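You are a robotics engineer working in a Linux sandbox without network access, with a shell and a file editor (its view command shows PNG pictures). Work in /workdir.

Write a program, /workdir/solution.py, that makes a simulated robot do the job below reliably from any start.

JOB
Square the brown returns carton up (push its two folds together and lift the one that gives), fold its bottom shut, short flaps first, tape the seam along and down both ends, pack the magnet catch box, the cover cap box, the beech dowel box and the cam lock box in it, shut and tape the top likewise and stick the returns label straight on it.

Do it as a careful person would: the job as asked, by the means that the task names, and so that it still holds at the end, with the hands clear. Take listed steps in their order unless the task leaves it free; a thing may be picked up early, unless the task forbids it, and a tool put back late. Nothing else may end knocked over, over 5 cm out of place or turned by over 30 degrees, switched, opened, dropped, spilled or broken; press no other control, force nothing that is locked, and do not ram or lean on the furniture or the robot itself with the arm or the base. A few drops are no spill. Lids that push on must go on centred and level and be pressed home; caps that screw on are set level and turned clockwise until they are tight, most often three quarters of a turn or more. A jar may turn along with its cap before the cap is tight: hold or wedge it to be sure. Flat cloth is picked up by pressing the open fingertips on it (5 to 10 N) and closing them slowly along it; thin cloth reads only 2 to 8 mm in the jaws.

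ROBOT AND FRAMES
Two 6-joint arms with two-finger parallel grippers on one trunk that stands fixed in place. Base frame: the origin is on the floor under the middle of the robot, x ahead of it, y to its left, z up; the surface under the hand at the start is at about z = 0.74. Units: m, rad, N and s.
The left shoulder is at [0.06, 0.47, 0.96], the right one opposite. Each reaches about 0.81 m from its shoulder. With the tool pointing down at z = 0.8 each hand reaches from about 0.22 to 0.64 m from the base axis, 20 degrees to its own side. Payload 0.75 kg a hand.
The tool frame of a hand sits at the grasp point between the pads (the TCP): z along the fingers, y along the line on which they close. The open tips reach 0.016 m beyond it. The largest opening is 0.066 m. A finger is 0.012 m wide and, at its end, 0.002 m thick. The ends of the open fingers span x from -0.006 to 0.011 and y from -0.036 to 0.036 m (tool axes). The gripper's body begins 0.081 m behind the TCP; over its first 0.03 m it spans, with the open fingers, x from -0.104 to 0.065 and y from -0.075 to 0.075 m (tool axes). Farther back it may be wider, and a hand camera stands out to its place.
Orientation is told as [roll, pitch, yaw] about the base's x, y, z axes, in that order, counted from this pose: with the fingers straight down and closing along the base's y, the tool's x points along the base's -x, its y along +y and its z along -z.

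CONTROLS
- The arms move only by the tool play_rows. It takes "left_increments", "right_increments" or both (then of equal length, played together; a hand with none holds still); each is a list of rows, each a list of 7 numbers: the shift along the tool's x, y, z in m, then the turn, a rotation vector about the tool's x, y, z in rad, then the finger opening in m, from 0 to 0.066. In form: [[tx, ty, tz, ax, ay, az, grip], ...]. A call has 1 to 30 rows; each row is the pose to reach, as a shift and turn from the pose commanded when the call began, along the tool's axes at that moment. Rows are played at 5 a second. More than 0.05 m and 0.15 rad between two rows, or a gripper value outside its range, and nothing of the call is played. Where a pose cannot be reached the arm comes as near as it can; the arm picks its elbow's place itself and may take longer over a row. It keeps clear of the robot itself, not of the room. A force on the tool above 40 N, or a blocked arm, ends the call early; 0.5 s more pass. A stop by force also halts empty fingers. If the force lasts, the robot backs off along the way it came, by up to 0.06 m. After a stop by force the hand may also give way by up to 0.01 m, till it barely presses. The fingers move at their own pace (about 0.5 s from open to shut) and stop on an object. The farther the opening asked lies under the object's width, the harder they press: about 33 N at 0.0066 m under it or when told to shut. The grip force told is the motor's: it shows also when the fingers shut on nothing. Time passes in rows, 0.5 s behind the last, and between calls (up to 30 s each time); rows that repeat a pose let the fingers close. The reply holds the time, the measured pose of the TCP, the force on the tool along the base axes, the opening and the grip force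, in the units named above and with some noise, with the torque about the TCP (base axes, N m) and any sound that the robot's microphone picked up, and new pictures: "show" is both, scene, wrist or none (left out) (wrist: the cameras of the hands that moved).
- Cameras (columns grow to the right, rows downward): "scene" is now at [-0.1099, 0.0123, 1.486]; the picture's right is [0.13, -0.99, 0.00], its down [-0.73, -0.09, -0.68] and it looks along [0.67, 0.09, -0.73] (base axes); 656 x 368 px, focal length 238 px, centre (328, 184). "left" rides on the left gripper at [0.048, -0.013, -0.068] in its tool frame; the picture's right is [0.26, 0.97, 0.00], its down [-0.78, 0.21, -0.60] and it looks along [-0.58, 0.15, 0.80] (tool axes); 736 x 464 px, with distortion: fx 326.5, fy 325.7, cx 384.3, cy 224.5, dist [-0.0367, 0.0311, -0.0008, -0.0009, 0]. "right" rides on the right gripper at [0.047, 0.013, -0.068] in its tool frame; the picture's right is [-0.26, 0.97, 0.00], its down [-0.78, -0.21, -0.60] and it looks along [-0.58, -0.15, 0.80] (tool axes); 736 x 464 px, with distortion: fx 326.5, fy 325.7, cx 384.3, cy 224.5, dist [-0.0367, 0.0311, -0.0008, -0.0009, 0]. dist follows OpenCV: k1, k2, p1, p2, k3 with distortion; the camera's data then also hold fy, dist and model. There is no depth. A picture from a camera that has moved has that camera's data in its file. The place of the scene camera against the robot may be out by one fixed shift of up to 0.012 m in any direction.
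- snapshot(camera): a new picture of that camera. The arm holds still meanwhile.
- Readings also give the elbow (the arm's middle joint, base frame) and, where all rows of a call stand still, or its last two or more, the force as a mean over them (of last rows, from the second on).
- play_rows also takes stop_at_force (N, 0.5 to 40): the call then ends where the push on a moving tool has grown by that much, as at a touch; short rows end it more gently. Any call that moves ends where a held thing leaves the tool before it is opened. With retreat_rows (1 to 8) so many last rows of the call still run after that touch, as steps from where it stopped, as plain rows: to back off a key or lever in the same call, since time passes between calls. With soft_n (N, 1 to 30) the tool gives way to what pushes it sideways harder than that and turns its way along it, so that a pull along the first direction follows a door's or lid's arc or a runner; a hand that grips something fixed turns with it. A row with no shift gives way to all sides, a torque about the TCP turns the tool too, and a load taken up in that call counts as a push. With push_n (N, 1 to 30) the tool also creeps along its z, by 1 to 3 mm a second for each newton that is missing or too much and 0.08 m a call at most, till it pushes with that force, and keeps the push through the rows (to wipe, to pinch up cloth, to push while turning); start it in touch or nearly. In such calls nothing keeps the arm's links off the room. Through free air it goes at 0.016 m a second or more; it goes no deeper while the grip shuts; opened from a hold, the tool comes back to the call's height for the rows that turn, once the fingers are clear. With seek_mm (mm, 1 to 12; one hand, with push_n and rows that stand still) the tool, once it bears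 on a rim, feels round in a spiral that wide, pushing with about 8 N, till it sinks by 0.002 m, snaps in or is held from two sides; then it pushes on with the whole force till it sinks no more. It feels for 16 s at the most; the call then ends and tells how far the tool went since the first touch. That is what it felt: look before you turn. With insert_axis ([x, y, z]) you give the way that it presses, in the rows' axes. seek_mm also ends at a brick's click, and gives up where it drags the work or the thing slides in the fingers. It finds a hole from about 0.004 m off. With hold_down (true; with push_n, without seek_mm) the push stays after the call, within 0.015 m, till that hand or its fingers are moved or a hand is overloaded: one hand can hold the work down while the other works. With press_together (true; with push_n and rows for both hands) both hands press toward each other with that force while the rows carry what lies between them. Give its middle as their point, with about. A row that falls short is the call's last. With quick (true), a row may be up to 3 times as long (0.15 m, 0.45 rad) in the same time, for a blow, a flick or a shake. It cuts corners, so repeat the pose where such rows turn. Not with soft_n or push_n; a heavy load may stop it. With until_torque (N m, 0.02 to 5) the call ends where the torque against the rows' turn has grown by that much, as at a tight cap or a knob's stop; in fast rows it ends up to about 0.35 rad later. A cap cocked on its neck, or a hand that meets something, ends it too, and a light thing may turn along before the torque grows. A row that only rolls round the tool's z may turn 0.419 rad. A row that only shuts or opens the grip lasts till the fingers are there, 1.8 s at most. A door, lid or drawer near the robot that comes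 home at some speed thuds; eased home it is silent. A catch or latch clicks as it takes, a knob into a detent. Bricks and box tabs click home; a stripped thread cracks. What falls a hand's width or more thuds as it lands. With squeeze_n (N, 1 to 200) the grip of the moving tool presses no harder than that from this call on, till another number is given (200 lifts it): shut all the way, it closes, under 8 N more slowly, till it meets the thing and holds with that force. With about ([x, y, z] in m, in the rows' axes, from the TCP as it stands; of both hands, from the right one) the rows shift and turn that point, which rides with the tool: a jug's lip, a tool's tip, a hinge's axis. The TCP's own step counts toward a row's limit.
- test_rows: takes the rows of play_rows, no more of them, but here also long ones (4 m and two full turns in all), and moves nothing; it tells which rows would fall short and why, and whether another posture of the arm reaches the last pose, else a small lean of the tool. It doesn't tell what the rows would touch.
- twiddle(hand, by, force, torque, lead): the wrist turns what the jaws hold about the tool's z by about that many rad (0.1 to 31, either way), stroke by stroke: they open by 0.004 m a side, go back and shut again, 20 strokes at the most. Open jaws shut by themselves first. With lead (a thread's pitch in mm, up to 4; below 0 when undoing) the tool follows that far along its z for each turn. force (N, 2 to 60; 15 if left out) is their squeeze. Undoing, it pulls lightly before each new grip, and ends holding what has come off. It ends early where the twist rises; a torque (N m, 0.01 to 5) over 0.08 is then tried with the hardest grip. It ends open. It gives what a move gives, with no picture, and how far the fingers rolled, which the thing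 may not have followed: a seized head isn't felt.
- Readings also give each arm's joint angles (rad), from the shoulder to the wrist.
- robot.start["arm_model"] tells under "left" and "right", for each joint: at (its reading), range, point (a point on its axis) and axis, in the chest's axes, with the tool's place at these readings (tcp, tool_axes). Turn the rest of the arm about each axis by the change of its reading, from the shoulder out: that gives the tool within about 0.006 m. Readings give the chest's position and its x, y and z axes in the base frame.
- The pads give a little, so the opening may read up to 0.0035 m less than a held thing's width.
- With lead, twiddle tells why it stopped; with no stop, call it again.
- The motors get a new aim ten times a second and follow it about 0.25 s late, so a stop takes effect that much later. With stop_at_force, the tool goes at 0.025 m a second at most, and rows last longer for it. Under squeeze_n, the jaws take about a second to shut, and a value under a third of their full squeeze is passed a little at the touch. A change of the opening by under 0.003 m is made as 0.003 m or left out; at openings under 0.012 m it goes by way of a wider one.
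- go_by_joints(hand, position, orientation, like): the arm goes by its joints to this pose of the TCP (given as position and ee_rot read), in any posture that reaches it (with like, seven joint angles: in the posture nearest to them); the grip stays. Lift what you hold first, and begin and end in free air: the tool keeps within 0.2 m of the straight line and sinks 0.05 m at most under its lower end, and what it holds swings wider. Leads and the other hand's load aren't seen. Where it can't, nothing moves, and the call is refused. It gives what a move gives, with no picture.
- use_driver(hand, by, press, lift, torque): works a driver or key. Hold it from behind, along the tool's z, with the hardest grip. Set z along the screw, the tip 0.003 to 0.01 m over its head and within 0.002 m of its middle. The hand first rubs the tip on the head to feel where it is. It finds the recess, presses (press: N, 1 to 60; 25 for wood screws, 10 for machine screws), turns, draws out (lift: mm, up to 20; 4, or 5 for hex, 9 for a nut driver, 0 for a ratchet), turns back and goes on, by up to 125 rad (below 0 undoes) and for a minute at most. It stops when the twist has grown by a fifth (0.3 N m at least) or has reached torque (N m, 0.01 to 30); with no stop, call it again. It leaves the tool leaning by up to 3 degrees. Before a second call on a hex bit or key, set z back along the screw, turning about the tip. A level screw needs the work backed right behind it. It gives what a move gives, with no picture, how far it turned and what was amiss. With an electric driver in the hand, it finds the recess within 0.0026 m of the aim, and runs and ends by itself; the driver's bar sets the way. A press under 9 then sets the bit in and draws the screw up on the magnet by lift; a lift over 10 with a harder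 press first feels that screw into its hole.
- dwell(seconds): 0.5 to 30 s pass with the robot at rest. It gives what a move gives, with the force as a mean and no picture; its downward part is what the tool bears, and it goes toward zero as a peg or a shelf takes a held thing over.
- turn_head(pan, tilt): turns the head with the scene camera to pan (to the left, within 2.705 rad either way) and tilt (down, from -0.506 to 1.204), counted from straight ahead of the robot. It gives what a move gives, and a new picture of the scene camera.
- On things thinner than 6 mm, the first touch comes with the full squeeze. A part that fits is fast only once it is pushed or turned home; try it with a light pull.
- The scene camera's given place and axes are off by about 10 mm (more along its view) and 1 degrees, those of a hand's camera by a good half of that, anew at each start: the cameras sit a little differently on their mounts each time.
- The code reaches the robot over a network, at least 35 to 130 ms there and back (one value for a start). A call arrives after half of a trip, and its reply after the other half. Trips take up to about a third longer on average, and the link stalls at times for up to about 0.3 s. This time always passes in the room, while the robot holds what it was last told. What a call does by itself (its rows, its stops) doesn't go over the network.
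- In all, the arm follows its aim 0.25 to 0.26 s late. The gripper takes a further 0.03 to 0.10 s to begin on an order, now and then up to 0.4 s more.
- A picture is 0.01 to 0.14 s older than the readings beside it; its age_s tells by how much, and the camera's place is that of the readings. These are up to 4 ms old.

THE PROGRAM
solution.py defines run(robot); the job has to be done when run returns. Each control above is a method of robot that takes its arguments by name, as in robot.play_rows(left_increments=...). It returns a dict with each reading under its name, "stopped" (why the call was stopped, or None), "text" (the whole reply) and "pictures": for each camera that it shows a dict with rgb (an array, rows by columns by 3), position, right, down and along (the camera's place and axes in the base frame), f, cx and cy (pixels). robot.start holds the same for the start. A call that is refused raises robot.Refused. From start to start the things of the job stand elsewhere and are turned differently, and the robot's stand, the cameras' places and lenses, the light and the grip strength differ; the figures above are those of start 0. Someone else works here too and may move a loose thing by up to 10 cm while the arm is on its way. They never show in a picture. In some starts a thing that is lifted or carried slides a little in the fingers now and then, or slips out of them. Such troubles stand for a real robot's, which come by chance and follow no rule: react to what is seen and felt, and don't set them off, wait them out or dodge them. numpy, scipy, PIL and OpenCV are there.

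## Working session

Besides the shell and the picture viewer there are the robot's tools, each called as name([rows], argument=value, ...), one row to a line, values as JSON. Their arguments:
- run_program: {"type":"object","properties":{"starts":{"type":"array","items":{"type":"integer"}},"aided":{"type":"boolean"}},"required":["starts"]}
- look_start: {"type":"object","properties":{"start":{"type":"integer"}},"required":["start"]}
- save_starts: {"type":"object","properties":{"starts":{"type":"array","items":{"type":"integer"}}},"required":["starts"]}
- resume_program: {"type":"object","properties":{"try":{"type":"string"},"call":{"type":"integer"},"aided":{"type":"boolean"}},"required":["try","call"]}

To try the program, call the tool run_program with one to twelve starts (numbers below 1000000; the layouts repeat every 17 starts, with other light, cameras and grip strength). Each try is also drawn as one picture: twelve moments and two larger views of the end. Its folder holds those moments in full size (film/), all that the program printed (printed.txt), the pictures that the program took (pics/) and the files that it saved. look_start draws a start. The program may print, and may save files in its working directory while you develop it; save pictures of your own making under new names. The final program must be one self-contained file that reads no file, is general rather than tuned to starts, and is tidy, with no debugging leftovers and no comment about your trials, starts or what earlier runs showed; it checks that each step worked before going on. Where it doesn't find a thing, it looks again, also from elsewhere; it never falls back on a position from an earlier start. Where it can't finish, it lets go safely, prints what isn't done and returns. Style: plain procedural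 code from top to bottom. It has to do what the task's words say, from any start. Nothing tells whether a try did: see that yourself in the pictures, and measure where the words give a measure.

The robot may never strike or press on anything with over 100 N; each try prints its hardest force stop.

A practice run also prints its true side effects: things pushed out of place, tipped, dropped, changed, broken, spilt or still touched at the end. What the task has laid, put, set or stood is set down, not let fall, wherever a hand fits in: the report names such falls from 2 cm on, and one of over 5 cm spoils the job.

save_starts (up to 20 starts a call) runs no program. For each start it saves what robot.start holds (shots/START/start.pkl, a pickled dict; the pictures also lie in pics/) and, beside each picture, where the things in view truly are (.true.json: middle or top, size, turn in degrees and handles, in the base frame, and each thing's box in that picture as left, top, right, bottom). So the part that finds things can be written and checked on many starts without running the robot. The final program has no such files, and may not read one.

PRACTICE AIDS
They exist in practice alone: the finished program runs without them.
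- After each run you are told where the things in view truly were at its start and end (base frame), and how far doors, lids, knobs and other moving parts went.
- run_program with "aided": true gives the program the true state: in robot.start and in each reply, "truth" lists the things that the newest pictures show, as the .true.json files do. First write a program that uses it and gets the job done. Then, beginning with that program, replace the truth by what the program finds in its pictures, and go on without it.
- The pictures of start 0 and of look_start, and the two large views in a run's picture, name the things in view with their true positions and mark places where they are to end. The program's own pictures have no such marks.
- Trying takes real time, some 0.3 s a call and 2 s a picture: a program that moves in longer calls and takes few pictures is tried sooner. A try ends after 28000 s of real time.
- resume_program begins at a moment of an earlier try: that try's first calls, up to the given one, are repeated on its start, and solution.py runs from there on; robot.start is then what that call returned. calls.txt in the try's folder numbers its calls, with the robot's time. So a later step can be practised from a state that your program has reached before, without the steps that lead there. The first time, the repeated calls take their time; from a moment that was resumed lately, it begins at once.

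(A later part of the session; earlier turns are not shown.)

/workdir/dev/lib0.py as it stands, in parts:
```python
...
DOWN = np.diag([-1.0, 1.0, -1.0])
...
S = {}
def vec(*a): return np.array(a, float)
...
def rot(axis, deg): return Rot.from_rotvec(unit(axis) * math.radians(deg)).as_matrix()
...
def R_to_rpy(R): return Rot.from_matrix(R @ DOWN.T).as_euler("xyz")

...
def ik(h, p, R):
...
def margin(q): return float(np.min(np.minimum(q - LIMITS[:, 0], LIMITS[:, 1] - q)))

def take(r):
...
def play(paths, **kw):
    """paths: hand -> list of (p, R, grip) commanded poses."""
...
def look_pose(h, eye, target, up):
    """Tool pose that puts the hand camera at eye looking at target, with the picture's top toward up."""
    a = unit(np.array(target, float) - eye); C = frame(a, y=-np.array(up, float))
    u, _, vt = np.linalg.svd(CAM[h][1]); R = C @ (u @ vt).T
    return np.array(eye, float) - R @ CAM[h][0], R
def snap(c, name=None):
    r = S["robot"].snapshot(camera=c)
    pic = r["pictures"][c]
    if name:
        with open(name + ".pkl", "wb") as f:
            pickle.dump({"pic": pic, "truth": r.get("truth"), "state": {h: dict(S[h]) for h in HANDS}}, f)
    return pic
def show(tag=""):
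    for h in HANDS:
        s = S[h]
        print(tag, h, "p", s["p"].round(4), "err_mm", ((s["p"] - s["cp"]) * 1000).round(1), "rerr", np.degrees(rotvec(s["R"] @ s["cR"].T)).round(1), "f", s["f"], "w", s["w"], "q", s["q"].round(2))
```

View /workdir/dev/v.png

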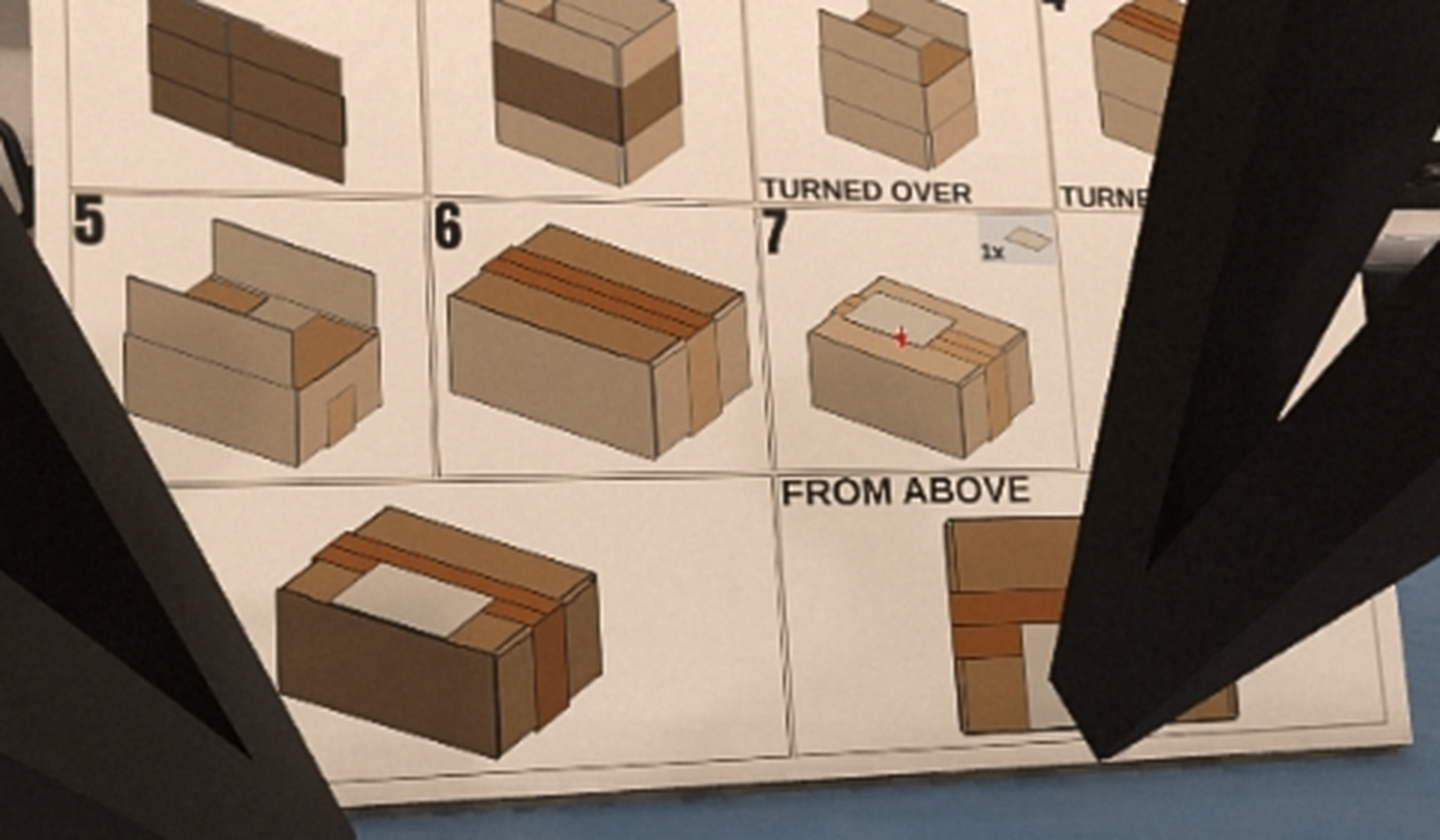

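View /workdir/runs/003_start0/pics/015_right.png

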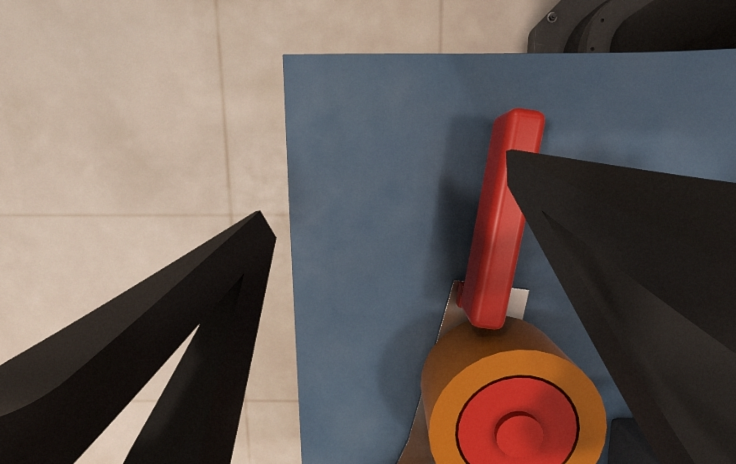

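```bash
cd /workdir; cat > dev/e2.py <<'EOF'

def run(robot):
    begin(robot)
    move(left=(vec(0.3,0.4,1.05),DOWN), right=(vec(0.35,-0.3,1.05),DOWN))
    G=vec(0.46,-0.55,0.77)
    views=[(G+(-0.03,0,0.28),G+(-0.03,0,0),(-1,0,0)),
           (G+(0.03,0,0.2),G+(0.03,0,0),(-1,0,0)),
           (G+(0.03,-0.12,0.17),G+(0.02,0,0),(0,-1,0)),
           (G+(0.03,-0.2,0.10),G+(0.02,0,0),(0,-1,0)),
           (G+(0.03,-0.22,0.05),G+(0.02,0,0),(0,0,-1)),
           (G+(-0.1,-0.18,0.08),G+(0.0,0,0),(0,0,-1)),
           (G+(0.14,-0.15,0.10),G+(0.03,0,0),(0,0,-1)),
           (G+(0.14,-0.0,0.16),G+(0.04,0,0),(0,-1,0)),
           (G+(0.05,0.1,0.2),G+(0.04,0,0),(-1,0,0)),
           (G+(-0.12,0.14,0.1),G+(0.0,0,0),(0,0,-1)),
           (G+(-0.2,0.05,0.1),G+(0.0,0,0),(0,0,-1)),
           (vec(0.50,-0.385,1.0),vec(0.52,-0.385,0.8),(-1,0,0)),
           (vec(0.36,-0.385,0.88),vec(0.52,-0.385,0.8),(0,0,-1)),
           (vec(0.42,-0.52,0.90),vec(0.52,-0.385,0.8),(0,0,-1)),
           (vec(0.39,-0.45,0.86),vec(0.39,-0.29,0.75),(0,0,-1)),
           ]
    for i,(e,tg,up) in enumerate(views):
        p,R=look_pose('right',vec(*e),tg,up)
        qs=ik('right',p,R)
        print(i,p.round(3),[ (q.round(2),round(margin(q),2)) for q in qs])
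        if robot is None: continue
        if not qs or max(margin(q) for q in qs)<0.05: continue
        move(right=(S['right']['cp']*[1,1,0]+[0,0,0.95],None))
        try:
            take(robot.go_by_joints(hand='right',position=list(p*[1,1,0]+[0,0,max(p[2],0.95)]),orientation=list(R_to_rpy(R))))
            S['right']['cp']=p*[1,1,0]+[0,0,max(p[2],0.95)];S['right']['cR']=R
        except robot.Refused as ex:
            print('refused',ex); continue
        move(right=(p,R)); show(i)
        snap('right',f'g{i}')
    print(S['r']['text'])
EOF
cat dev/lib0.py dev/e2.py > solution.py; python3 -c "
exec(open('solution.py').read())
begin=lambda r:None
move=lambda **k:None
try: run(None)
except KeyError: pass
"
```

```text
0 [ 0.428 -0.551  0.966] [(array([-0.16,  0.52,  1.26, -0.11,  1.99, -0.44]), 0.21), (array([-0.16,  0.52,  1.26,  3.03, -1.99,  2.71]), -0.16)]
1 [ 0.488 -0.551  0.886] [(array([-0.15,  0.83,  0.97, -0.1 ,  1.97, -0.41]), 0.23), (array([-0.15,  0.83,  0.97,  3.05, -1.97,  2.73]), -0.13)]
2 [ 0.487 -0.623  0.871] [(array([-0.33,  0.48,  1.53, -0.05,  1.17, -2.14]), 0.74), (array([-0.33,  0.48,  1.53,  3.09, -1.17,  1.  ]), -0.04)]
3 [ 0.487 -0.676  0.831] [(array([-0.59,  0.8 ,  1.17,  0.33,  1.52, -2.47]), 0.42), (array([-0.59,  0.8 ,  1.17, -2.81, -1.52,  0.67]), 0.24)]
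4 [ 0.487 -0.689  0.8  ] [(array([-0.68,  0.98,  1.02,  0.51,  1.64, -2.65]), 0.24), (array([-0.68,  0.98,  1.02, -2.63, -1.64,  0.49]), 0.19)]
5 [ 0.398 -0.663  0.818] [(array([-0.78,  0.48,  1.87,  0.63,  1.05, -2.5 ]), 0.55), (array([-0.78,  0.48,  1.87, -2.51, -1.05,  0.64]), 0.54)]
6 [ 0.557 -0.641  0.829] [(array([-0.41,  1.14,  0.49,  0.23,  1.88, -2.85]), 0.08), (array([-0.41,  1.14,  0.49, -2.91, -1.88,  0.29]), -0.05)]
7 [ 0.556 -0.552  0.859] [(array([ 0.07,  1.04,  0.75, -0.64,  1.88, -1.99]), 0.18), (array([ 0.07,  1.04,  0.75,  2.5 , -1.88,  1.15]), -0.05)]
8 [ 0.505 -0.488  0.896] [(array([ 0.09,  0.95,  0.8 , -0.35,  2.13, -0.07]), 0.07), (array([ 0.09,  0.95,  0.8 ,  2.79, -2.13,  3.07]), -0.3)]
9 [ 0.387 -0.466  0.829] [(array([ 0.25,  0.14,  2.36, -0.75,  0.58,  1.47]), 0.75), (array([ 0.25,  0.14,  2.36,  2.39, -0.58, -1.67]), 0.67)]
10 [ 0.332 -0.519  0.832] [(array([-0.14, -0.11,  2.69, -0.57,  0.09,  0.4 ]), 0.41), (array([-0.14, -0.11,  2.69,  2.57, -0.09, -2.74]), 0.31)]
11 [ 0.507 -0.386  0.917] [(array([ 0.15,  0.81,  0.88,  0.08,  1.99, -0.1 ]), 0.21), (array([ 0.15,  0.81,  0.88, -3.06, -1.99,  3.05]), -0.15)]
12 [ 0.434 -0.386  0.841] [(array([ 0.29,  0.14,  2.29, -0.48,  0.29,  0.46]), 0.81), (array([ 0.29,  0.14,  2.29,  2.66, -0.29, -2.68]), 0.38)]
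13 [ 0.463 -0.463  0.856] [(array([-0.15,  0.25,  2.02,  0.52,  0.74, -1.71]), 0.97), (array([-0.15,  0.25,  2.02, -2.62, -0.74,  1.43]), 0.44)]
14 [ 0.391 -0.382  0.811] [(array([ 0.07,  0.28,  2.17,  0.5 ,  0.73, -2.14]), 0.91), (array([ 0.07,  0.28,  2.17, -2.64, -0.73,  1.  ]), 0.42)]
```

run_program(starts=[0], aided=true)

```text
start 0: the program ran to its end; ended at 58 s after 57 calls; force stops 0; side effects: none; picture: runs/004_start0/film.png
truly, at the start (base frame, m): brown returns carton middle [0.39, -0.04, 0.742], turned -88.0 degrees; magnet catch box middle [0.322, 0.259, 0.767], turned -33.0 degrees; brown returns carton inside top [0.346, -0.042, 0.818], turned -88.0 degrees; cover cap box middle [0.409, 0.203, 0.767], turned -33.0 degrees; beech dowel box middle [0.374, 0.34, 0.767], turned -33.0 degrees; cam lock box middle [0.461, 0.284, 0.767], turned -33.0 degrees; returns label middle [0.514, -0.385, 0.815], turned -90.0 degrees; brown returns carton front bottom flap middle [0.301, -0.044, 0.742], turned to 0.0 degrees (shut 90.0, open 0.0); brown returns carton left bottom flap middle [0.304, -0.013, 0.748], turned to 0.0 degrees (shut 90.0, open 0.0); brown returns carton back bottom flap middle [0.307, -0.193, 0.751], turned to 0.0 degrees (shut 90.0, open 0.0); brown returns carton left wall middle [0.389, -0.01, 0.748], turned to 2.0 degrees (shut 90.0, open 0.0); brown returns carton back wall middle [0.396, -0.19, 0.751], turned to 178.0 degrees (shut 90.0, open 0.0); brown returns carton front top flap middle [0.479, -0.037, 0.742], turned to 0.0 degrees (shut 90.0, open 0.0); brown returns carton left top flap middle [0.474, -0.007, 0.748], turned to 0.0 degrees (shut 90.0, open 0.0); brown returns carton back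 top flap middle [0.484, -0.187, 0.751], turned to 0.0 degrees (shut 90.0, open 0.0); returns board middle [0.392, 0.272, 0.744], turned -33.0 degrees
truly, at the end (base frame, m): brown returns carton middle [0.39, -0.04, 0.742], turned -88.0 degrees; magnet catch box middle [0.322, 0.259, 0.767], turned -33.0 degrees; brown returns carton inside top [0.346, -0.042, 0.818], turned -88.0 degrees; cover cap box middle [0.409, 0.203, 0.767], turned -33.0 degrees; beech dowel box middle [0.374, 0.34, 0.767], turned -33.0 degrees; cam lock box middle [0.461, 0.284, 0.767], turned -33.0 degrees; returns label middle [0.514, -0.385, 0.815], turned -90.0 degrees; label feeder middle [0.54, -0.385, 0.777], turned -90.0 degrees; brown returns carton right wall middle [0.397, -0.22, 0.744], turned to 2.0 degrees (shut 90.0, open 0.0); red tape gun middle [0.419, -0.545, 0.769], turned -8.0 degrees; brown returns carton right bottom flap middle [0.312, -0.223, 0.744], turned to -0.0 degrees (shut 90.0, open 0.0); brown returns carton right top flap middle [0.482, -0.217, 0.744], turned to -0.0 degrees (shut 90.0, open 0.0); brown returns carton back wall middle [0.396, -0.19, 0.751], turned to 178.0 degrees (shut 90.0, open 0.0); brown returns carton back bottom flap middle [0.307, -0.193, 0.751], turned to 0.0 degrees (shut 90.0, open 0.0); brown returns carton back top flap middle [0.484, -0.187, 0.751], turned to 0.0 degrees (shut 90.0, open 0.0); returns board middle [0.392, 0.272, 0.744], turned -33.0 degrees
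truly, parts that move: brown returns carton front bottom flap turns from 90 (shut) to 0 (open) degrees: 0 at the start, 0 to 0 on the way, 0 at the end; brown returns carton left bottom flap turns from 90 (shut) to 0 (open) degrees: 0 at the start, 0 to 0 on the way, 0 at the end; brown returns carton back bottom flap turns from 90 (shut) to 0 (open) degrees: 0 at the start, 0 to 0 on the way, 0 at the end; brown returns carton left wall turns from 90 (shut) to 0 (open) degrees: 2 at the start, 2 to 2 on the way, 2 at the end; brown returns carton back wall turns from 90 (shut) to 0 (open) degrees: 178 at the start, 178 to 178 on the way, 178 at the end; brown returns carton front top flap turns from 90 (shut) to 0 (open) degrees: 0 at the start, 0 to 0 on the way, 0 at the end; brown returns carton left top flap turns from 90 (shut) to 0 (open) degrees: 0 at the start, 0 to 0 on the way, 0 at the end; brown returns carton back top flap turns from 90 (shut) to 0 (open) degrees: 0 at the start, 0 to 0 on the way, 0 at the end
.99, -0.1 ]), 0.21), (array([ 0.15,  0.81,  0.88, -3.06, -1.99,  3.05]), -0.15)]
11 left p [0.2998 0.3996 1.0485] err_mm [-0.2 -0.4 -1.5] rerr [-0.3  0.4  0.1] f [ 1.9 -0.4  0.3] w 0.0659 q [ 0.28 -0.36  1.97  0.01  1.53  0.28]
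11 right p [ 0.5062 -0.3866  0.9155] err_mm [-0.6 -1.  -1.1] rerr [-0.3  0.4 -0.3] f [3.6 0.2 3.8] w 0.0659 q [ 0.15  0.81  0.88  0.08  1.99 -0.09]
12 [ 0.434 -0.386  0.841] [(array([ 0.29,  0.14,  2.29, -0.48,  0.29,  0.46]), 0.81), (array([ 0.29,  0.14,  2.29,  2.66, -0.29, -2.68]), 0.38)]
12 left p [0.2997 0.3997 1.0487] err_mm [-0.3 -0.3 -1.3] rerr [-0.4  0.4  0.1] f [ 1.3  0.6 -0.2] w 0.0659 q [ 0.28 -0.36  1.97  0.01  1.53  0.28]
12 right p [ 0.4339 -0.3856  0.8426] err_mm [-0.2  0.   1.4] rerr [-0.1  0.4 -0.1] f [1.8 1.3 2.8] w 0.0659 q [ 0.29  0.14  2.28 -0.46  0.3   0.44]
13 [ 0.463 -0.463  0.856] [(array([-0.15,  0.25,  2.02,  0.52,  0.74, -1.71]), 0.97), (array([-0.15,  0.25,  2.02, -2.62, -0.74,  1.43]), 0.44)]
13 left p [0.2997 0.3997 1.0488] err_mm [-0.3 -0.3 -1.2] rerr [-0.4  0.3  0.1] f [ 1.6  0.8 -0.2] w 0.0659 q [ 0.28 -0.36  1.97  0.01  1.53  0.28]
13 right p [ 0.4625 -0.4626  0.8567] err_mm [-0.3  0.6  0.8] rerr [-0.2  0.4  0.3] f [2.5 0.  2.6] w 0.0659 q [-0.15  0.25  2.02  0.51  0.75 -1.7 ]
14 [ 0.391 -0.382  0.811] [(array([ 0.07,  0.28,  2.17,  0.5 ,  0.73, -2.14]), 0.91), (array([ 0.07,  0.28,  2.17, -2.64, -0.73,  1.  ]), 0.42)]
14 left p [0.2996 0.3997 1.0489] err_mm [-0.4 -0.3 -1.1] rerr [-0.4  0.3  0.1] f [ 0.9 -0.3 -0.4] w 0.0659 q [ 0.28 -0.36  1.97  0.01  1.53  0.28]
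14 right p [ 0.391  -0.3824  0.8121] err_mm [ 0.4 -0.5  0.8] rerr [-0.2  0.2  0.1] f [1.8 0.  3.2] w 0.0659 q [ 0.07  0.28  2.17  0.5   0.74 -2.14]
clock: 57.8
left_position: [0.2996, 0.3997, 1.0489]
left_ee_rot: [-0.007, 0.005, 0.002]
left_force: [0.9, -0.3, -0.4]
left_torque: [-0.04, -0.01, -0.01]
left_gripper_width: 0.0659
left_finger_force: 0.1
left_joint angles: [0.279, -0.358, 0.0, 1.972, 0.009, 1.531, 0.279]
left_elbow: [0.0129, 0.4841, 1.2621]
right_position: [0.391, -0.3824, 0.8121]
right_ee_rot: [-0.085, -0.314, 1.845]
right_force: [1.8, 0.0, 3.2]
right_torque: [0.02, 0.21, 0.09]
right_gripper_width: 0.0659
right_finger_force: 0.2
right_joint angles: [0.072, 0.279, 0.0, 2.168, 0.496, 0.735, -2.138]
right_elbow: [0.2004, -0.46, 1.2321]
right joints allow a turn about the tool's z of: [5.061, -0.873]
chest position: [-0.0, -0.0, 0.9598]
chest axes: [[1.0, 0.0, 0.0], [0.0, 1.0, 0.0], [0.0, 0.0, 1.0]]
head pan, tilt: [0.126, 0.824]
```

```bash
cd /workdir; ls runs/004_start0; cat > dev/mont.py <<'EOF'
import sys,pickle,numpy as np,cv2
from PIL import Image
def load(f):
    if f.endswith('.pkl'): return pickle.load(open(f,'rb'))['pic']['rgb']
    return np.array(Image.open(f).convert('RGB'))
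def mont(files,cols=2,scale=1.0,out='dev/v.png',flip=False,crop=None):
    ims=[]
    for f in files:
        im=load(f).copy()
        if crop and im.shape[1]==656: im=im[crop[1]:crop[3],crop[0]:crop[2]]
        if flip and im.shape[1]==736: im=im[::-1,::-1].copy()
        im=cv2.resize(im,None,fx=scale,fy=scale,interpolation=cv2.INTER_AREA if scale<1 else cv2.INTER_CUBIC)
        cv2.putText(im,f.split('/')[-1][:-4],(4,16),0,0.5,(255,255,0),1,cv2.LINE_AA)
        ims.append(im)
    H=max(i.shape[0] for i in ims);W=max(i.shape[1] for i in ims)
    ims=[np.pad(i,((0,H-i.shape[0]),(0,W-i.shape[1]),(0,0))) for i in ims]
    while len(ims)%cols: ims.append(np.zeros_like(ims[0]))
    Image.fromarray(np.vstack([np.hstack(ims[i:i+cols]) for i in range(0,len(ims),cols)])).save(out)
if __name__=='__main__':
    import argparse
    a=argparse.ArgumentParser();a.add_argument('files',nargs='+');a.add_argument('-c',type=int,default=2);a.add_argument('-s',type=float,default=1.0);a.add_argument('-o',default='dev/v.png');a.add_argument('-f',action='store_true');a.add_argument('-k',type=int,nargs=4)
    a=a.parse_args();mont(a.files,a.c,a.s,a.o,a.f,a.k)
EOF
R=runs/004_start0; python3 dev/mont.py $R/g{0,1,2,3,4,5}.pkl -f; python3 dev/mont.py $R/g{6,7,8,9,10,11}.pkl -f -o dev/v2.png; python3 -c "
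import pickle
d=pickle.load(open('$R/g2.pkl','rb'))
for t in d['truth']: print(t)" | cut -c1-400 | grep -v carton
```

```text
calls.txt
film
film.png
g0.pkl
g1.pkl
g10.pkl
g11.pkl
g12.pkl
g13.pkl
g14.pkl
g2.pkl
g3.pkl
g4.pkl
g5.pkl
g7.pkl
g9.pkl
pics
printed.txt
solution.py
{'name': 'magnet catch box', 'centre': [0.322, 0.259, 0.767], 'size': [0.072, 0.048, 0.036], 'yaw': -33.0, 'tilt': 0, 'foot_top_z': [0.749, 0.785]}
{'name': 'cover cap box', 'centre': [0.409, 0.203, 0.767], 'size': [0.072, 0.048, 0.036], 'yaw': -33.0, 'tilt': 0, 'foot_top_z': [0.749, 0.785]}
{'name': 'beech dowel box', 'centre': [0.374, 0.34, 0.767], 'size': [0.072, 0.048, 0.036], 'yaw': -33.0, 'tilt': 0, 'foot_top_z': [0.749, 0.785]}
{'name': 'cam lock box', 'centre': [0.461, 0.284, 0.767], 'size': [0.072, 0.048, 0.036], 'yaw': -33.0, 'tilt': 0, 'foot_top_z': [0.749, 0.785]}
{'name': 'returns label', 'centre': [0.514, -0.385, 0.815], 'size': [0.076, 0.114, 0.0], 'yaw': -90.0, 'tilt': 0, 'foot_top_z': [0.814, 0.816]}
{'name': 'red tape gun', 'centre': [0.419, -0.545, 0.769], 'size': [0.307, 0.125, 0.058], 'yaw': -8.0, 'tilt': 0, 'foot_top_z': [0.74, 0.798], 'handles': [[0.324, -0.549, 0.769]]}
{'name': 'label feeder', 'centre': [0.54, -0.385, 0.777], 'size': [0.12, 0.118, 0.075], 'yaw': -90.0, 'tilt': 0, 'foot_top_z': [0.74, 0.815]}
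{'name': 'returns board', 'centre': [0.392, 0.272, 0.744], 'size': [0.2, 0.19, 0.009], 'yaw': -33.0, 'tilt': 0, 'foot_top_z': [0.74, 0.749]}Traceback (most recent call last):
  File "/workdir/dev/mont.py", line 22, in <module>
    a=a.parse_args();mont(a.files,a.c,a.s,a.o,a.f,a.k)
                     ~~~~^^^^^^^^^^^^^^^^^^^^^^^^^^^^^
  File "/workdir/dev/mont.py", line 9, in mont
    im=load(f).copy()
       ~~~~^^^
  File "/workdir/dev/mont.py", line 4, in load
    if f.endswith('.pkl'): return pickle.load(open(f,'rb'))['pic']['rgb']
                                              ~~~~^^^^^^^^
FileNotFoundError: [Errno 2] No such file or directory: 'runs/004_start0/g6.pkl'
```

View /workdir/dev/v.png

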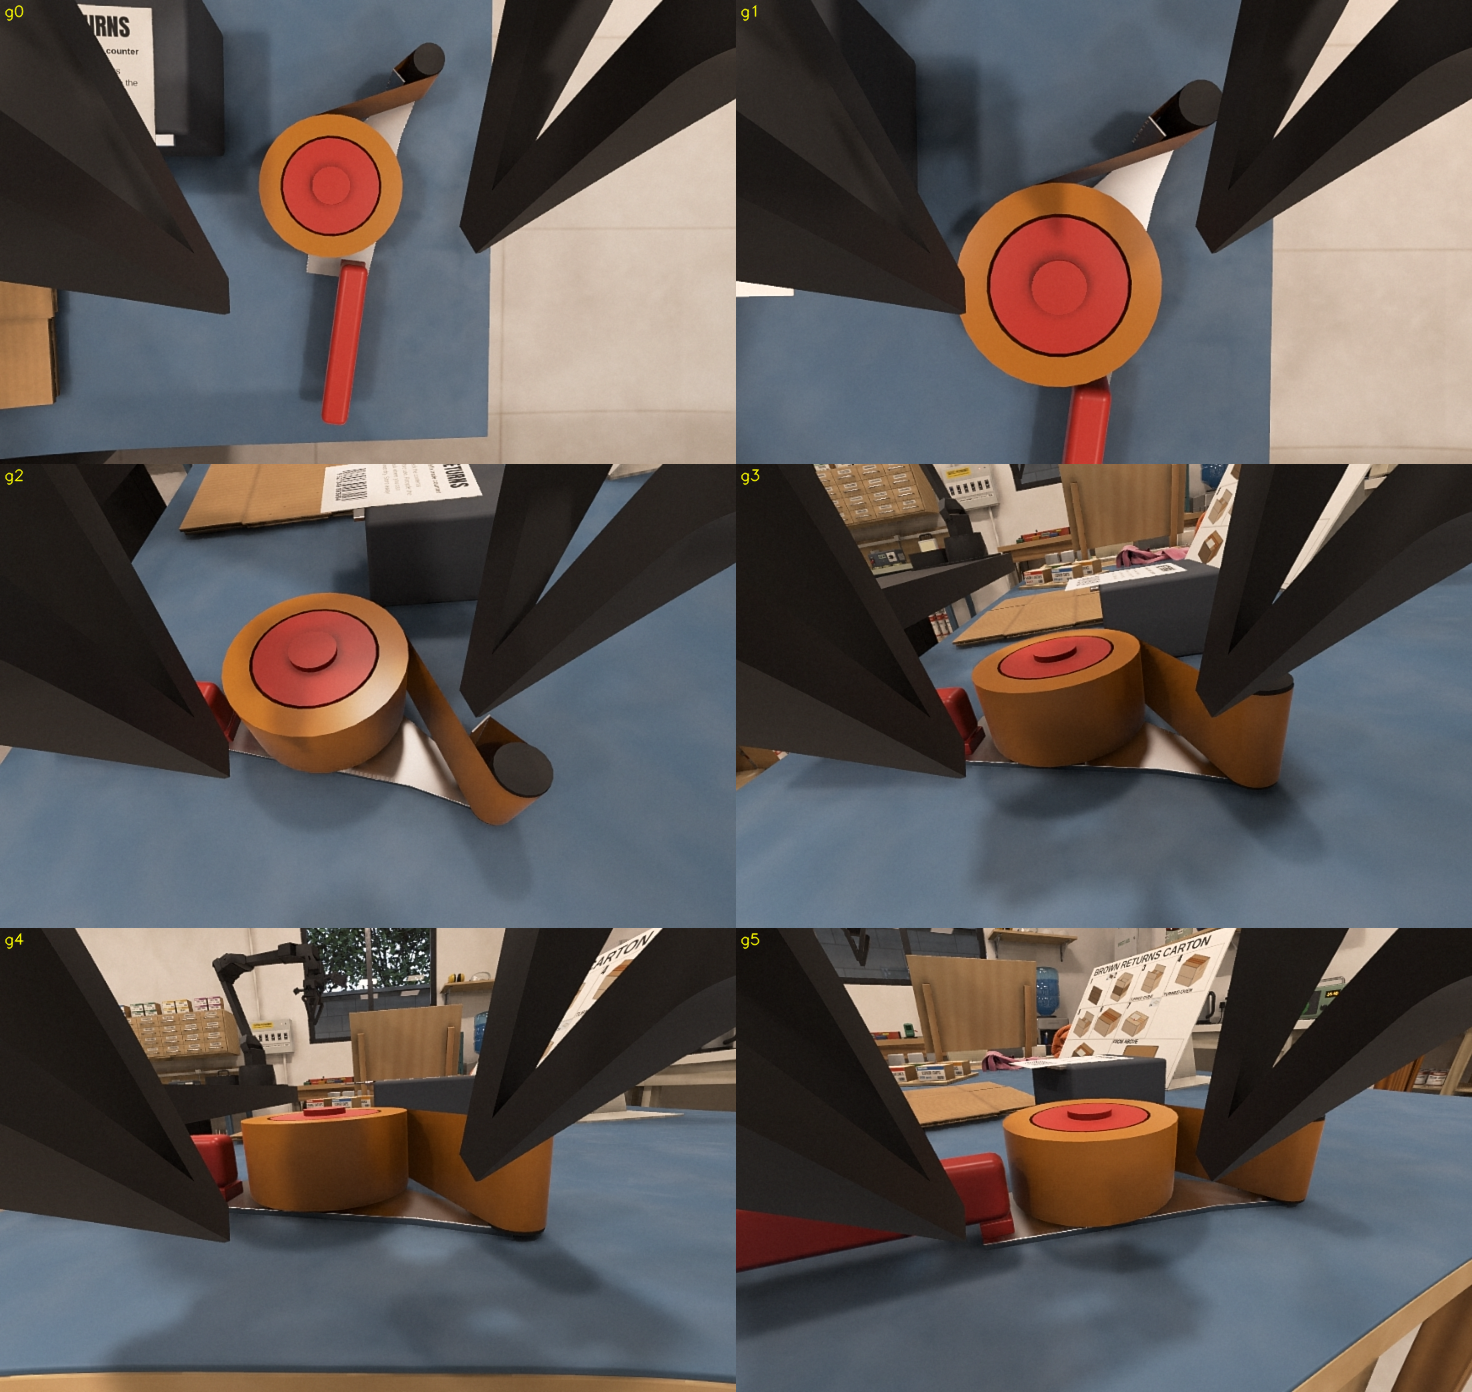

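View /workdir/dev/v2.png

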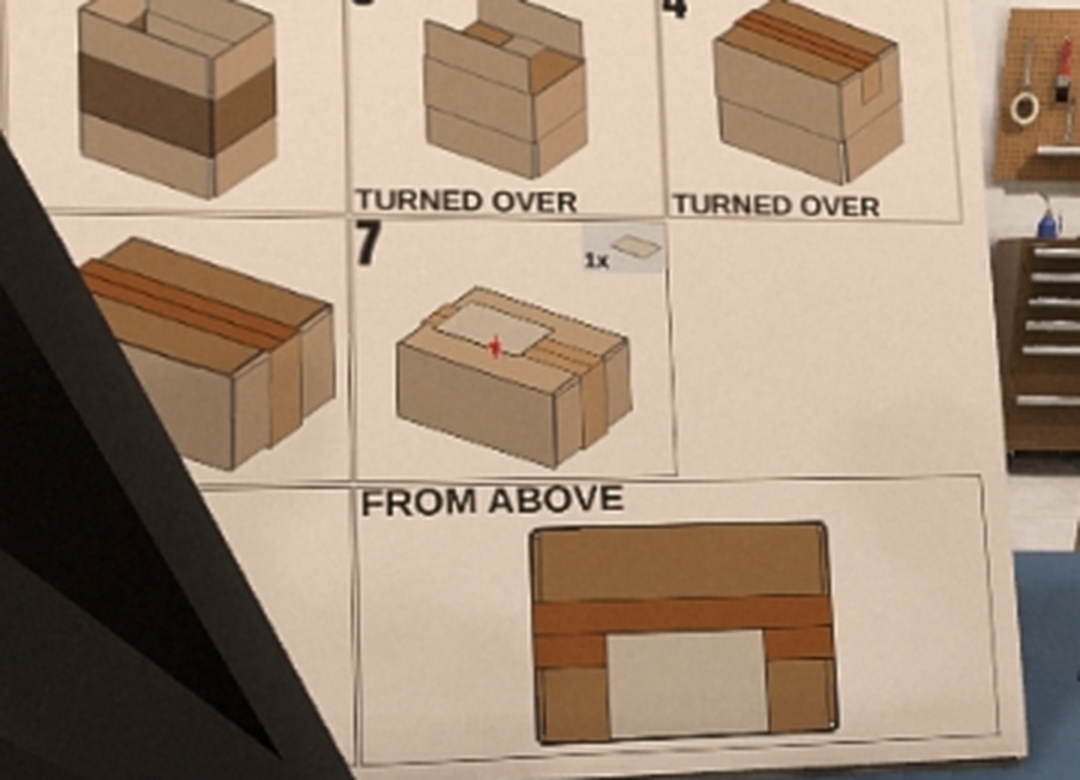

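```bash
cd /workdir; R=runs/004_start0; python3 dev/mont.py $R/g{7,9,11,12,13,14}.pkl -f -o dev/v2.png; python3 -c "
import pickle,cv2,numpy as np
from PIL import Image
a=pickle.load(open('$R/g7.pkl','rb'))['pic']['rgb'][::-1,::-1]
b=pickle.load(open('$R/g1.pkl','rb'))['pic']['rgb'][::-1,::-1]
g=lambda x:(255*(x/255.)**0.6).astype('uint8')
Image.fromarray(np.hstack([cv2.resize(g(a[200:420,250:450]),None,fx=3.5,fy=3.5,interpolation=cv2.INTER_CUBIC),cv2.resize(g(b[30:250,300:500]),None,fx=3.5,fy=3.5,interpolation=cv2.INTER_CUBIC)])).save('dev/v.png')"
```

```text
(no output)
```

View /workdir/dev/v2.png

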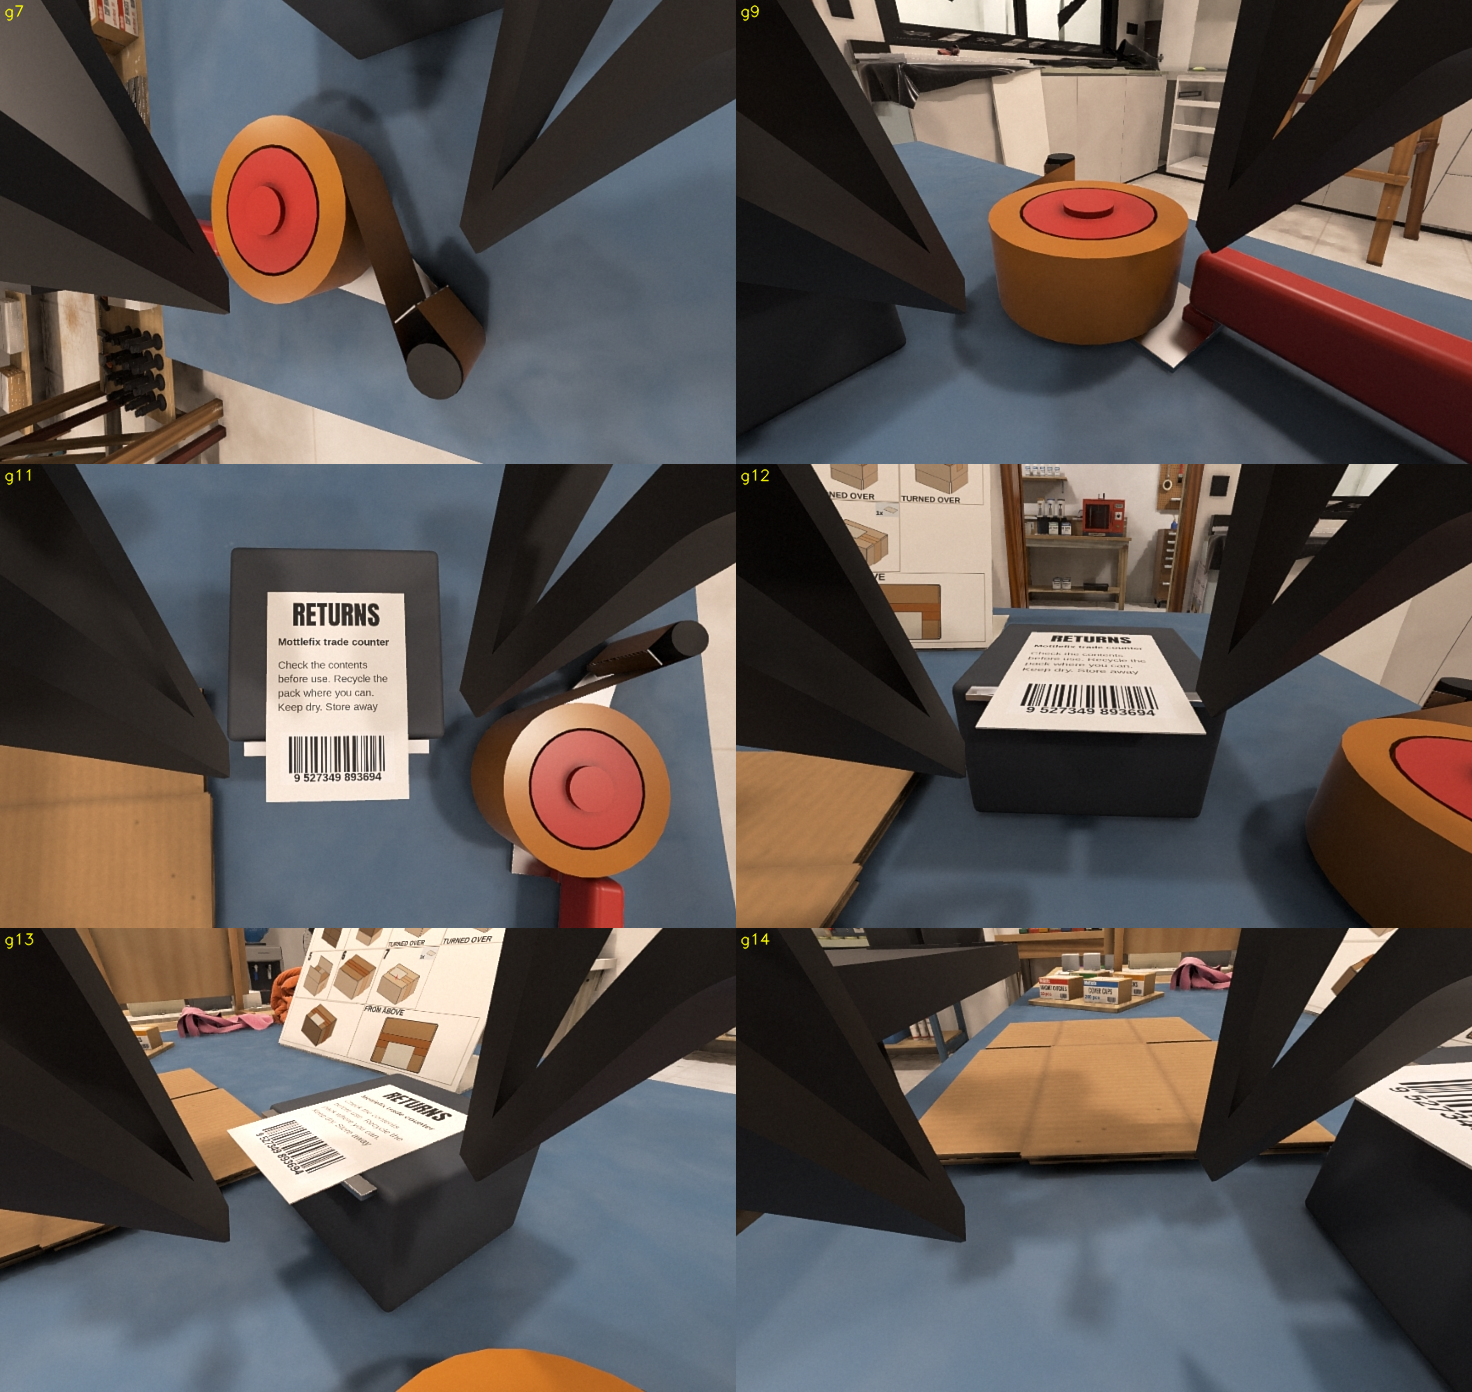

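View /workdir/dev/v.png

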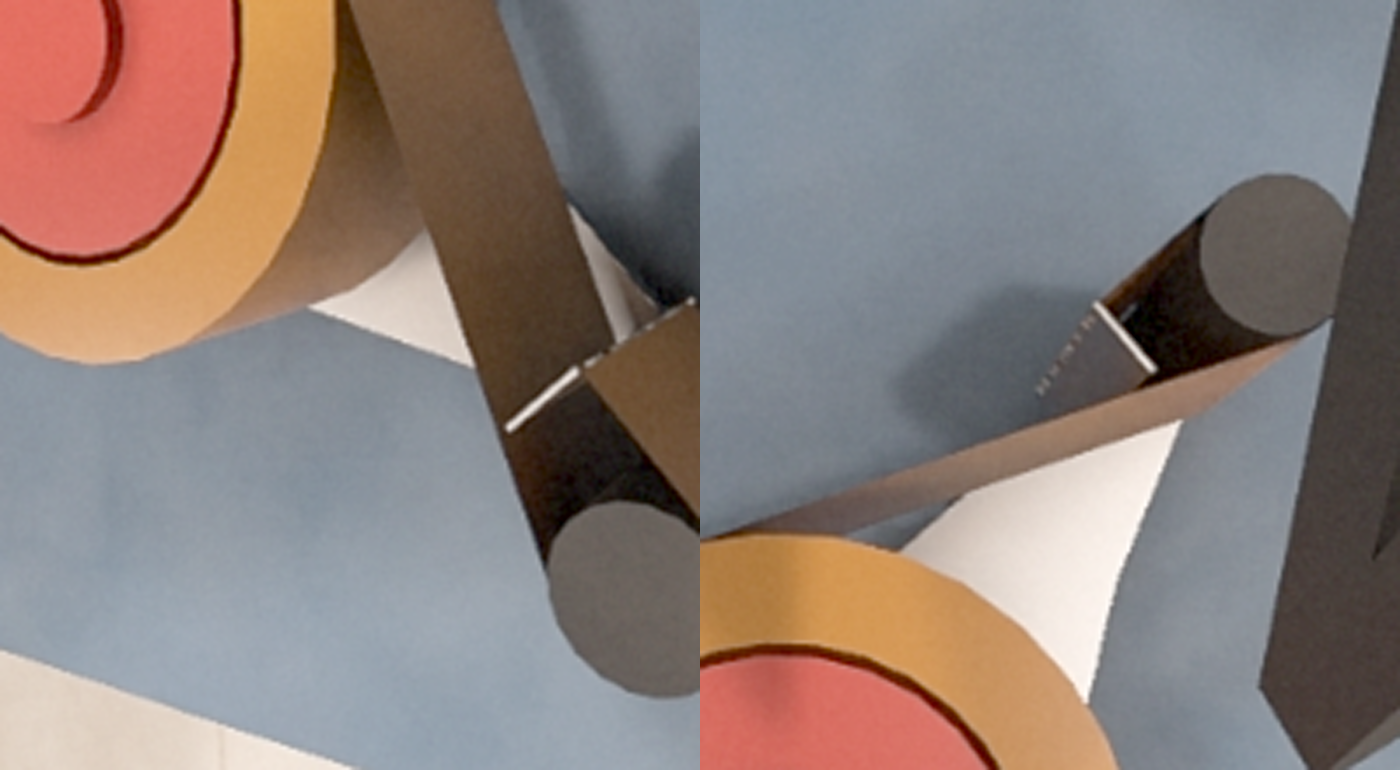

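```bash
cd /workdir; cat > dev/geo.py <<'EOF'
import pickle,numpy as np,cv2
from PIL import Image
def K(p): return np.array([[p['f'],0,p['cx']],[0,p.get('fy',p['f']),p['cy']],[0,0,1.]]), np.array(p.get('dist',np.zeros(5)),float)
def proj(p,P):
    P=np.asarray(P,float);sh=P.shape[:-1]
    C=np.column_stack([p['right'],p['down'],p['along']]);q=(P.reshape(-1,3)-p['position'])@C
    k,d=K(p);x=q[:,0]/q[:,2];y=q[:,1]/q[:,2];r=x*x+y*y;f=1+d[0]*r+d[1]*r*r
    u=x*f+2*d[2]*x*y+d[3]*(r+2*x*x);v=y*f+d[2]*(r+2*y*y)+2*d[3]*x*y
    return np.stack([k[0,0]*u+k[0,2],k[1,1]*v+k[1,2]],-1).reshape(*sh,2)
def ray(p,uv):
    k,d=K(p);n=cv2.undistortPoints(np.array(uv,float).reshape(-1,1,2),k,d).reshape(-1,2)
    return np.column_stack([n,np.ones(len(n))])@np.array([p['right'],p['down'],p['along']])
def onz(p,uv,z):
    r=ray(p,uv);return p['position']+r*((z-p['position'][2])/r[:,2])[:,None]
def ortho(p,x0,x1,y0,y1,z,res=0.0005):
    xs=np.arange(x1,x0,-res);ys=np.arange(y1,y0,-res)
    P=np.stack([*np.meshgrid(xs,ys,indexing='ij'),np.full((len(xs),len(ys)),z)],-1)
    m=proj(p,P).astype('float32');return cv2.remap(p['rgb'],m[...,0],m[...,1],cv2.INTER_CUBIC)
def grid(im,x1,y1,res,step=0.02):
    im=im.copy();H,W=im.shape[:2]
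    for x in np.arange(np.floor(x1/step)*step,x1-H*res,-step):
        r=int(round((x1-x)/res));im[r:r+1,::3]=(255,255,0);cv2.putText(im,f'{x:.2f}',(0,r),0,0.4,(255,255,0))
    for y in np.arange(np.floor(y1/step)*step,y1-W*res,-step):
        c=int(round((y1-y)/res));im[::3,c:c+1]=(255,255,0);cv2.putText(im,f'{y:.2f}',(c,12),0,0.35,(255,255,0))
    return im
def L(f): return pickle.load(open(f,'rb'))
EOF
python3 -c "
import sys;sys.path.insert(0,'dev')
from geo import *
R='runs/004_start0/'
o=[]
for n,z in (('g0',0.794),('g1',0.794),('g0',0.742)):
    p=L(R+n+'.pkl')['pic'];o.append(grid(ortho(p,0.25,0.6,-0.64,-0.46,z,0.0004),0.6,-0.46,0.0004))
Image.fromarray((255*(np.hstack(o)/255.)**0.7).astype('uint8')).save('dev/v.png')"
```

```text
(no output)
```

View /workdir/dev/v.png

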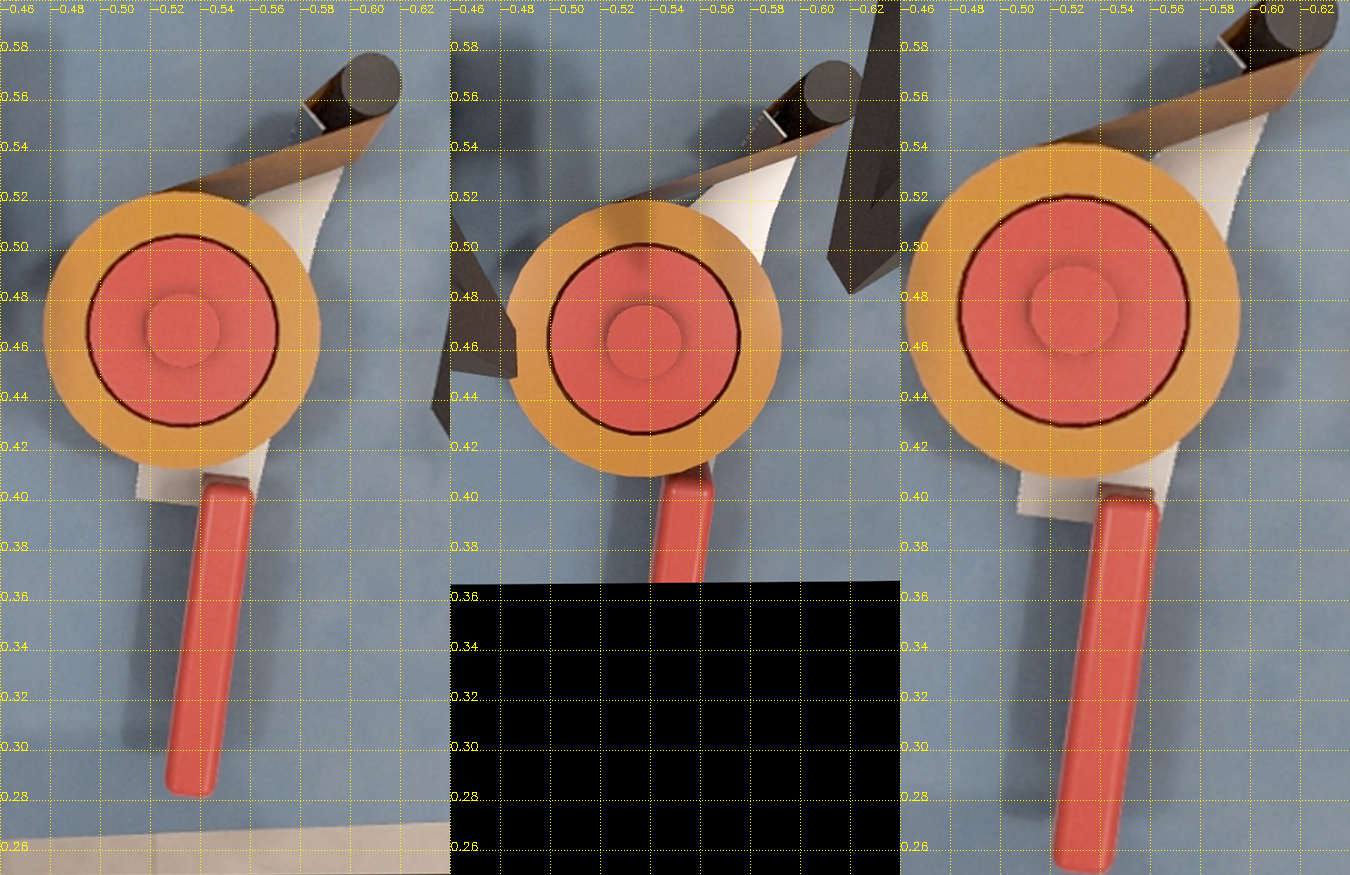

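```bash
cd /workdir; cat >> dev/lib0.py <<'EOF'
def goto(h, p, R):
    take(S["robot"].go_by_joints(hand=h, position=[float(v) for v in p], orientation=[float(v) for v in R_to_rpy(R)]))
    S[h]["cp"], S[h]["cR"] = np.array(p, float), R
def grip(h, g, **kw):
    return play({h: [(S[h]["cp"], S[h]["cR"], g)]}, **kw)
def truth(name):
    for t in S["r"].get("truth") or []:
        if t["name"] == name: return t
EOF
cat > dev/e3.py <<'EOF'

def run(robot):
    begin(robot)
    P=vec(0.38,-0.06,0.95)
    e=vec(0.38,0.22,1.03)
    p,R=look_pose('left',e,P+[0,0,0.08],(0,0,-1))
    move(left=(vec(0.35,0.25,1.05),DOWN), right=(P,DOWN))
    goto('left',p,R)
    for i,yaw in enumerate((0,45,90,135)):
        move(right=(P,rot(Z,yaw)@DOWN))
        snap('left',f'h{i}')
    move(right=(P,rot(Z,90)@DOWN,0.0)); grip('right',0); snap('left','h4'); snap('right','h5')
    goto('left',vec(0.3,0.35,1.05),DOWN)
    # stiffness on the table
    R=rot(Z,50)@rot(Y,-30)@DOWN
    goto('right',vec(0.33,-0.37,0.85),R)
    move(right=(vec(0.33,-0.37,0.78),R)); show('above')
    print(robot.test_rows(right_increments=[[0,0,0.5,0,0,0,0]])['text'])
    for k in range(14):
        move(right=(S['right']['cp']-Z*0.003,R)); s=S['right']; print(round(s['cp'][2],4),s['p'],s['f'],S['r']['clock'])
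    for k in range(4):
        take(robot.dwell(seconds=2)); s=S['right']; print('dw',round(s['cp'][2],4),s['p'],s['f'],S['r']['clock'])
    move(right=(vec(0.33,-0.37,0.78),R)); show('above')
    r=move(right=(vec(0.33,-0.37,0.72),R),step=0.005,opts=dict(stop_at_force=5)); print(r['text'][:1500])
    for k in range(2):
        take(robot.dwell(seconds=1)); s=S['right']; print('dw',round(s['cp'][2],4),s['p'],s['f'],S['r']['clock'])
    move(right=(S['right']['cp']+Z*0.03,None)); take(robot.dwell(seconds=3)); show('up')
    r=move(right=(S['right']['cp']-Z*0.025,None),opts=dict(push_n=6)); print(r['text'][:1500]); show('push')
EOF
cat dev/lib0.py dev/e3.py > solution.py
```

```text
(no output)
```

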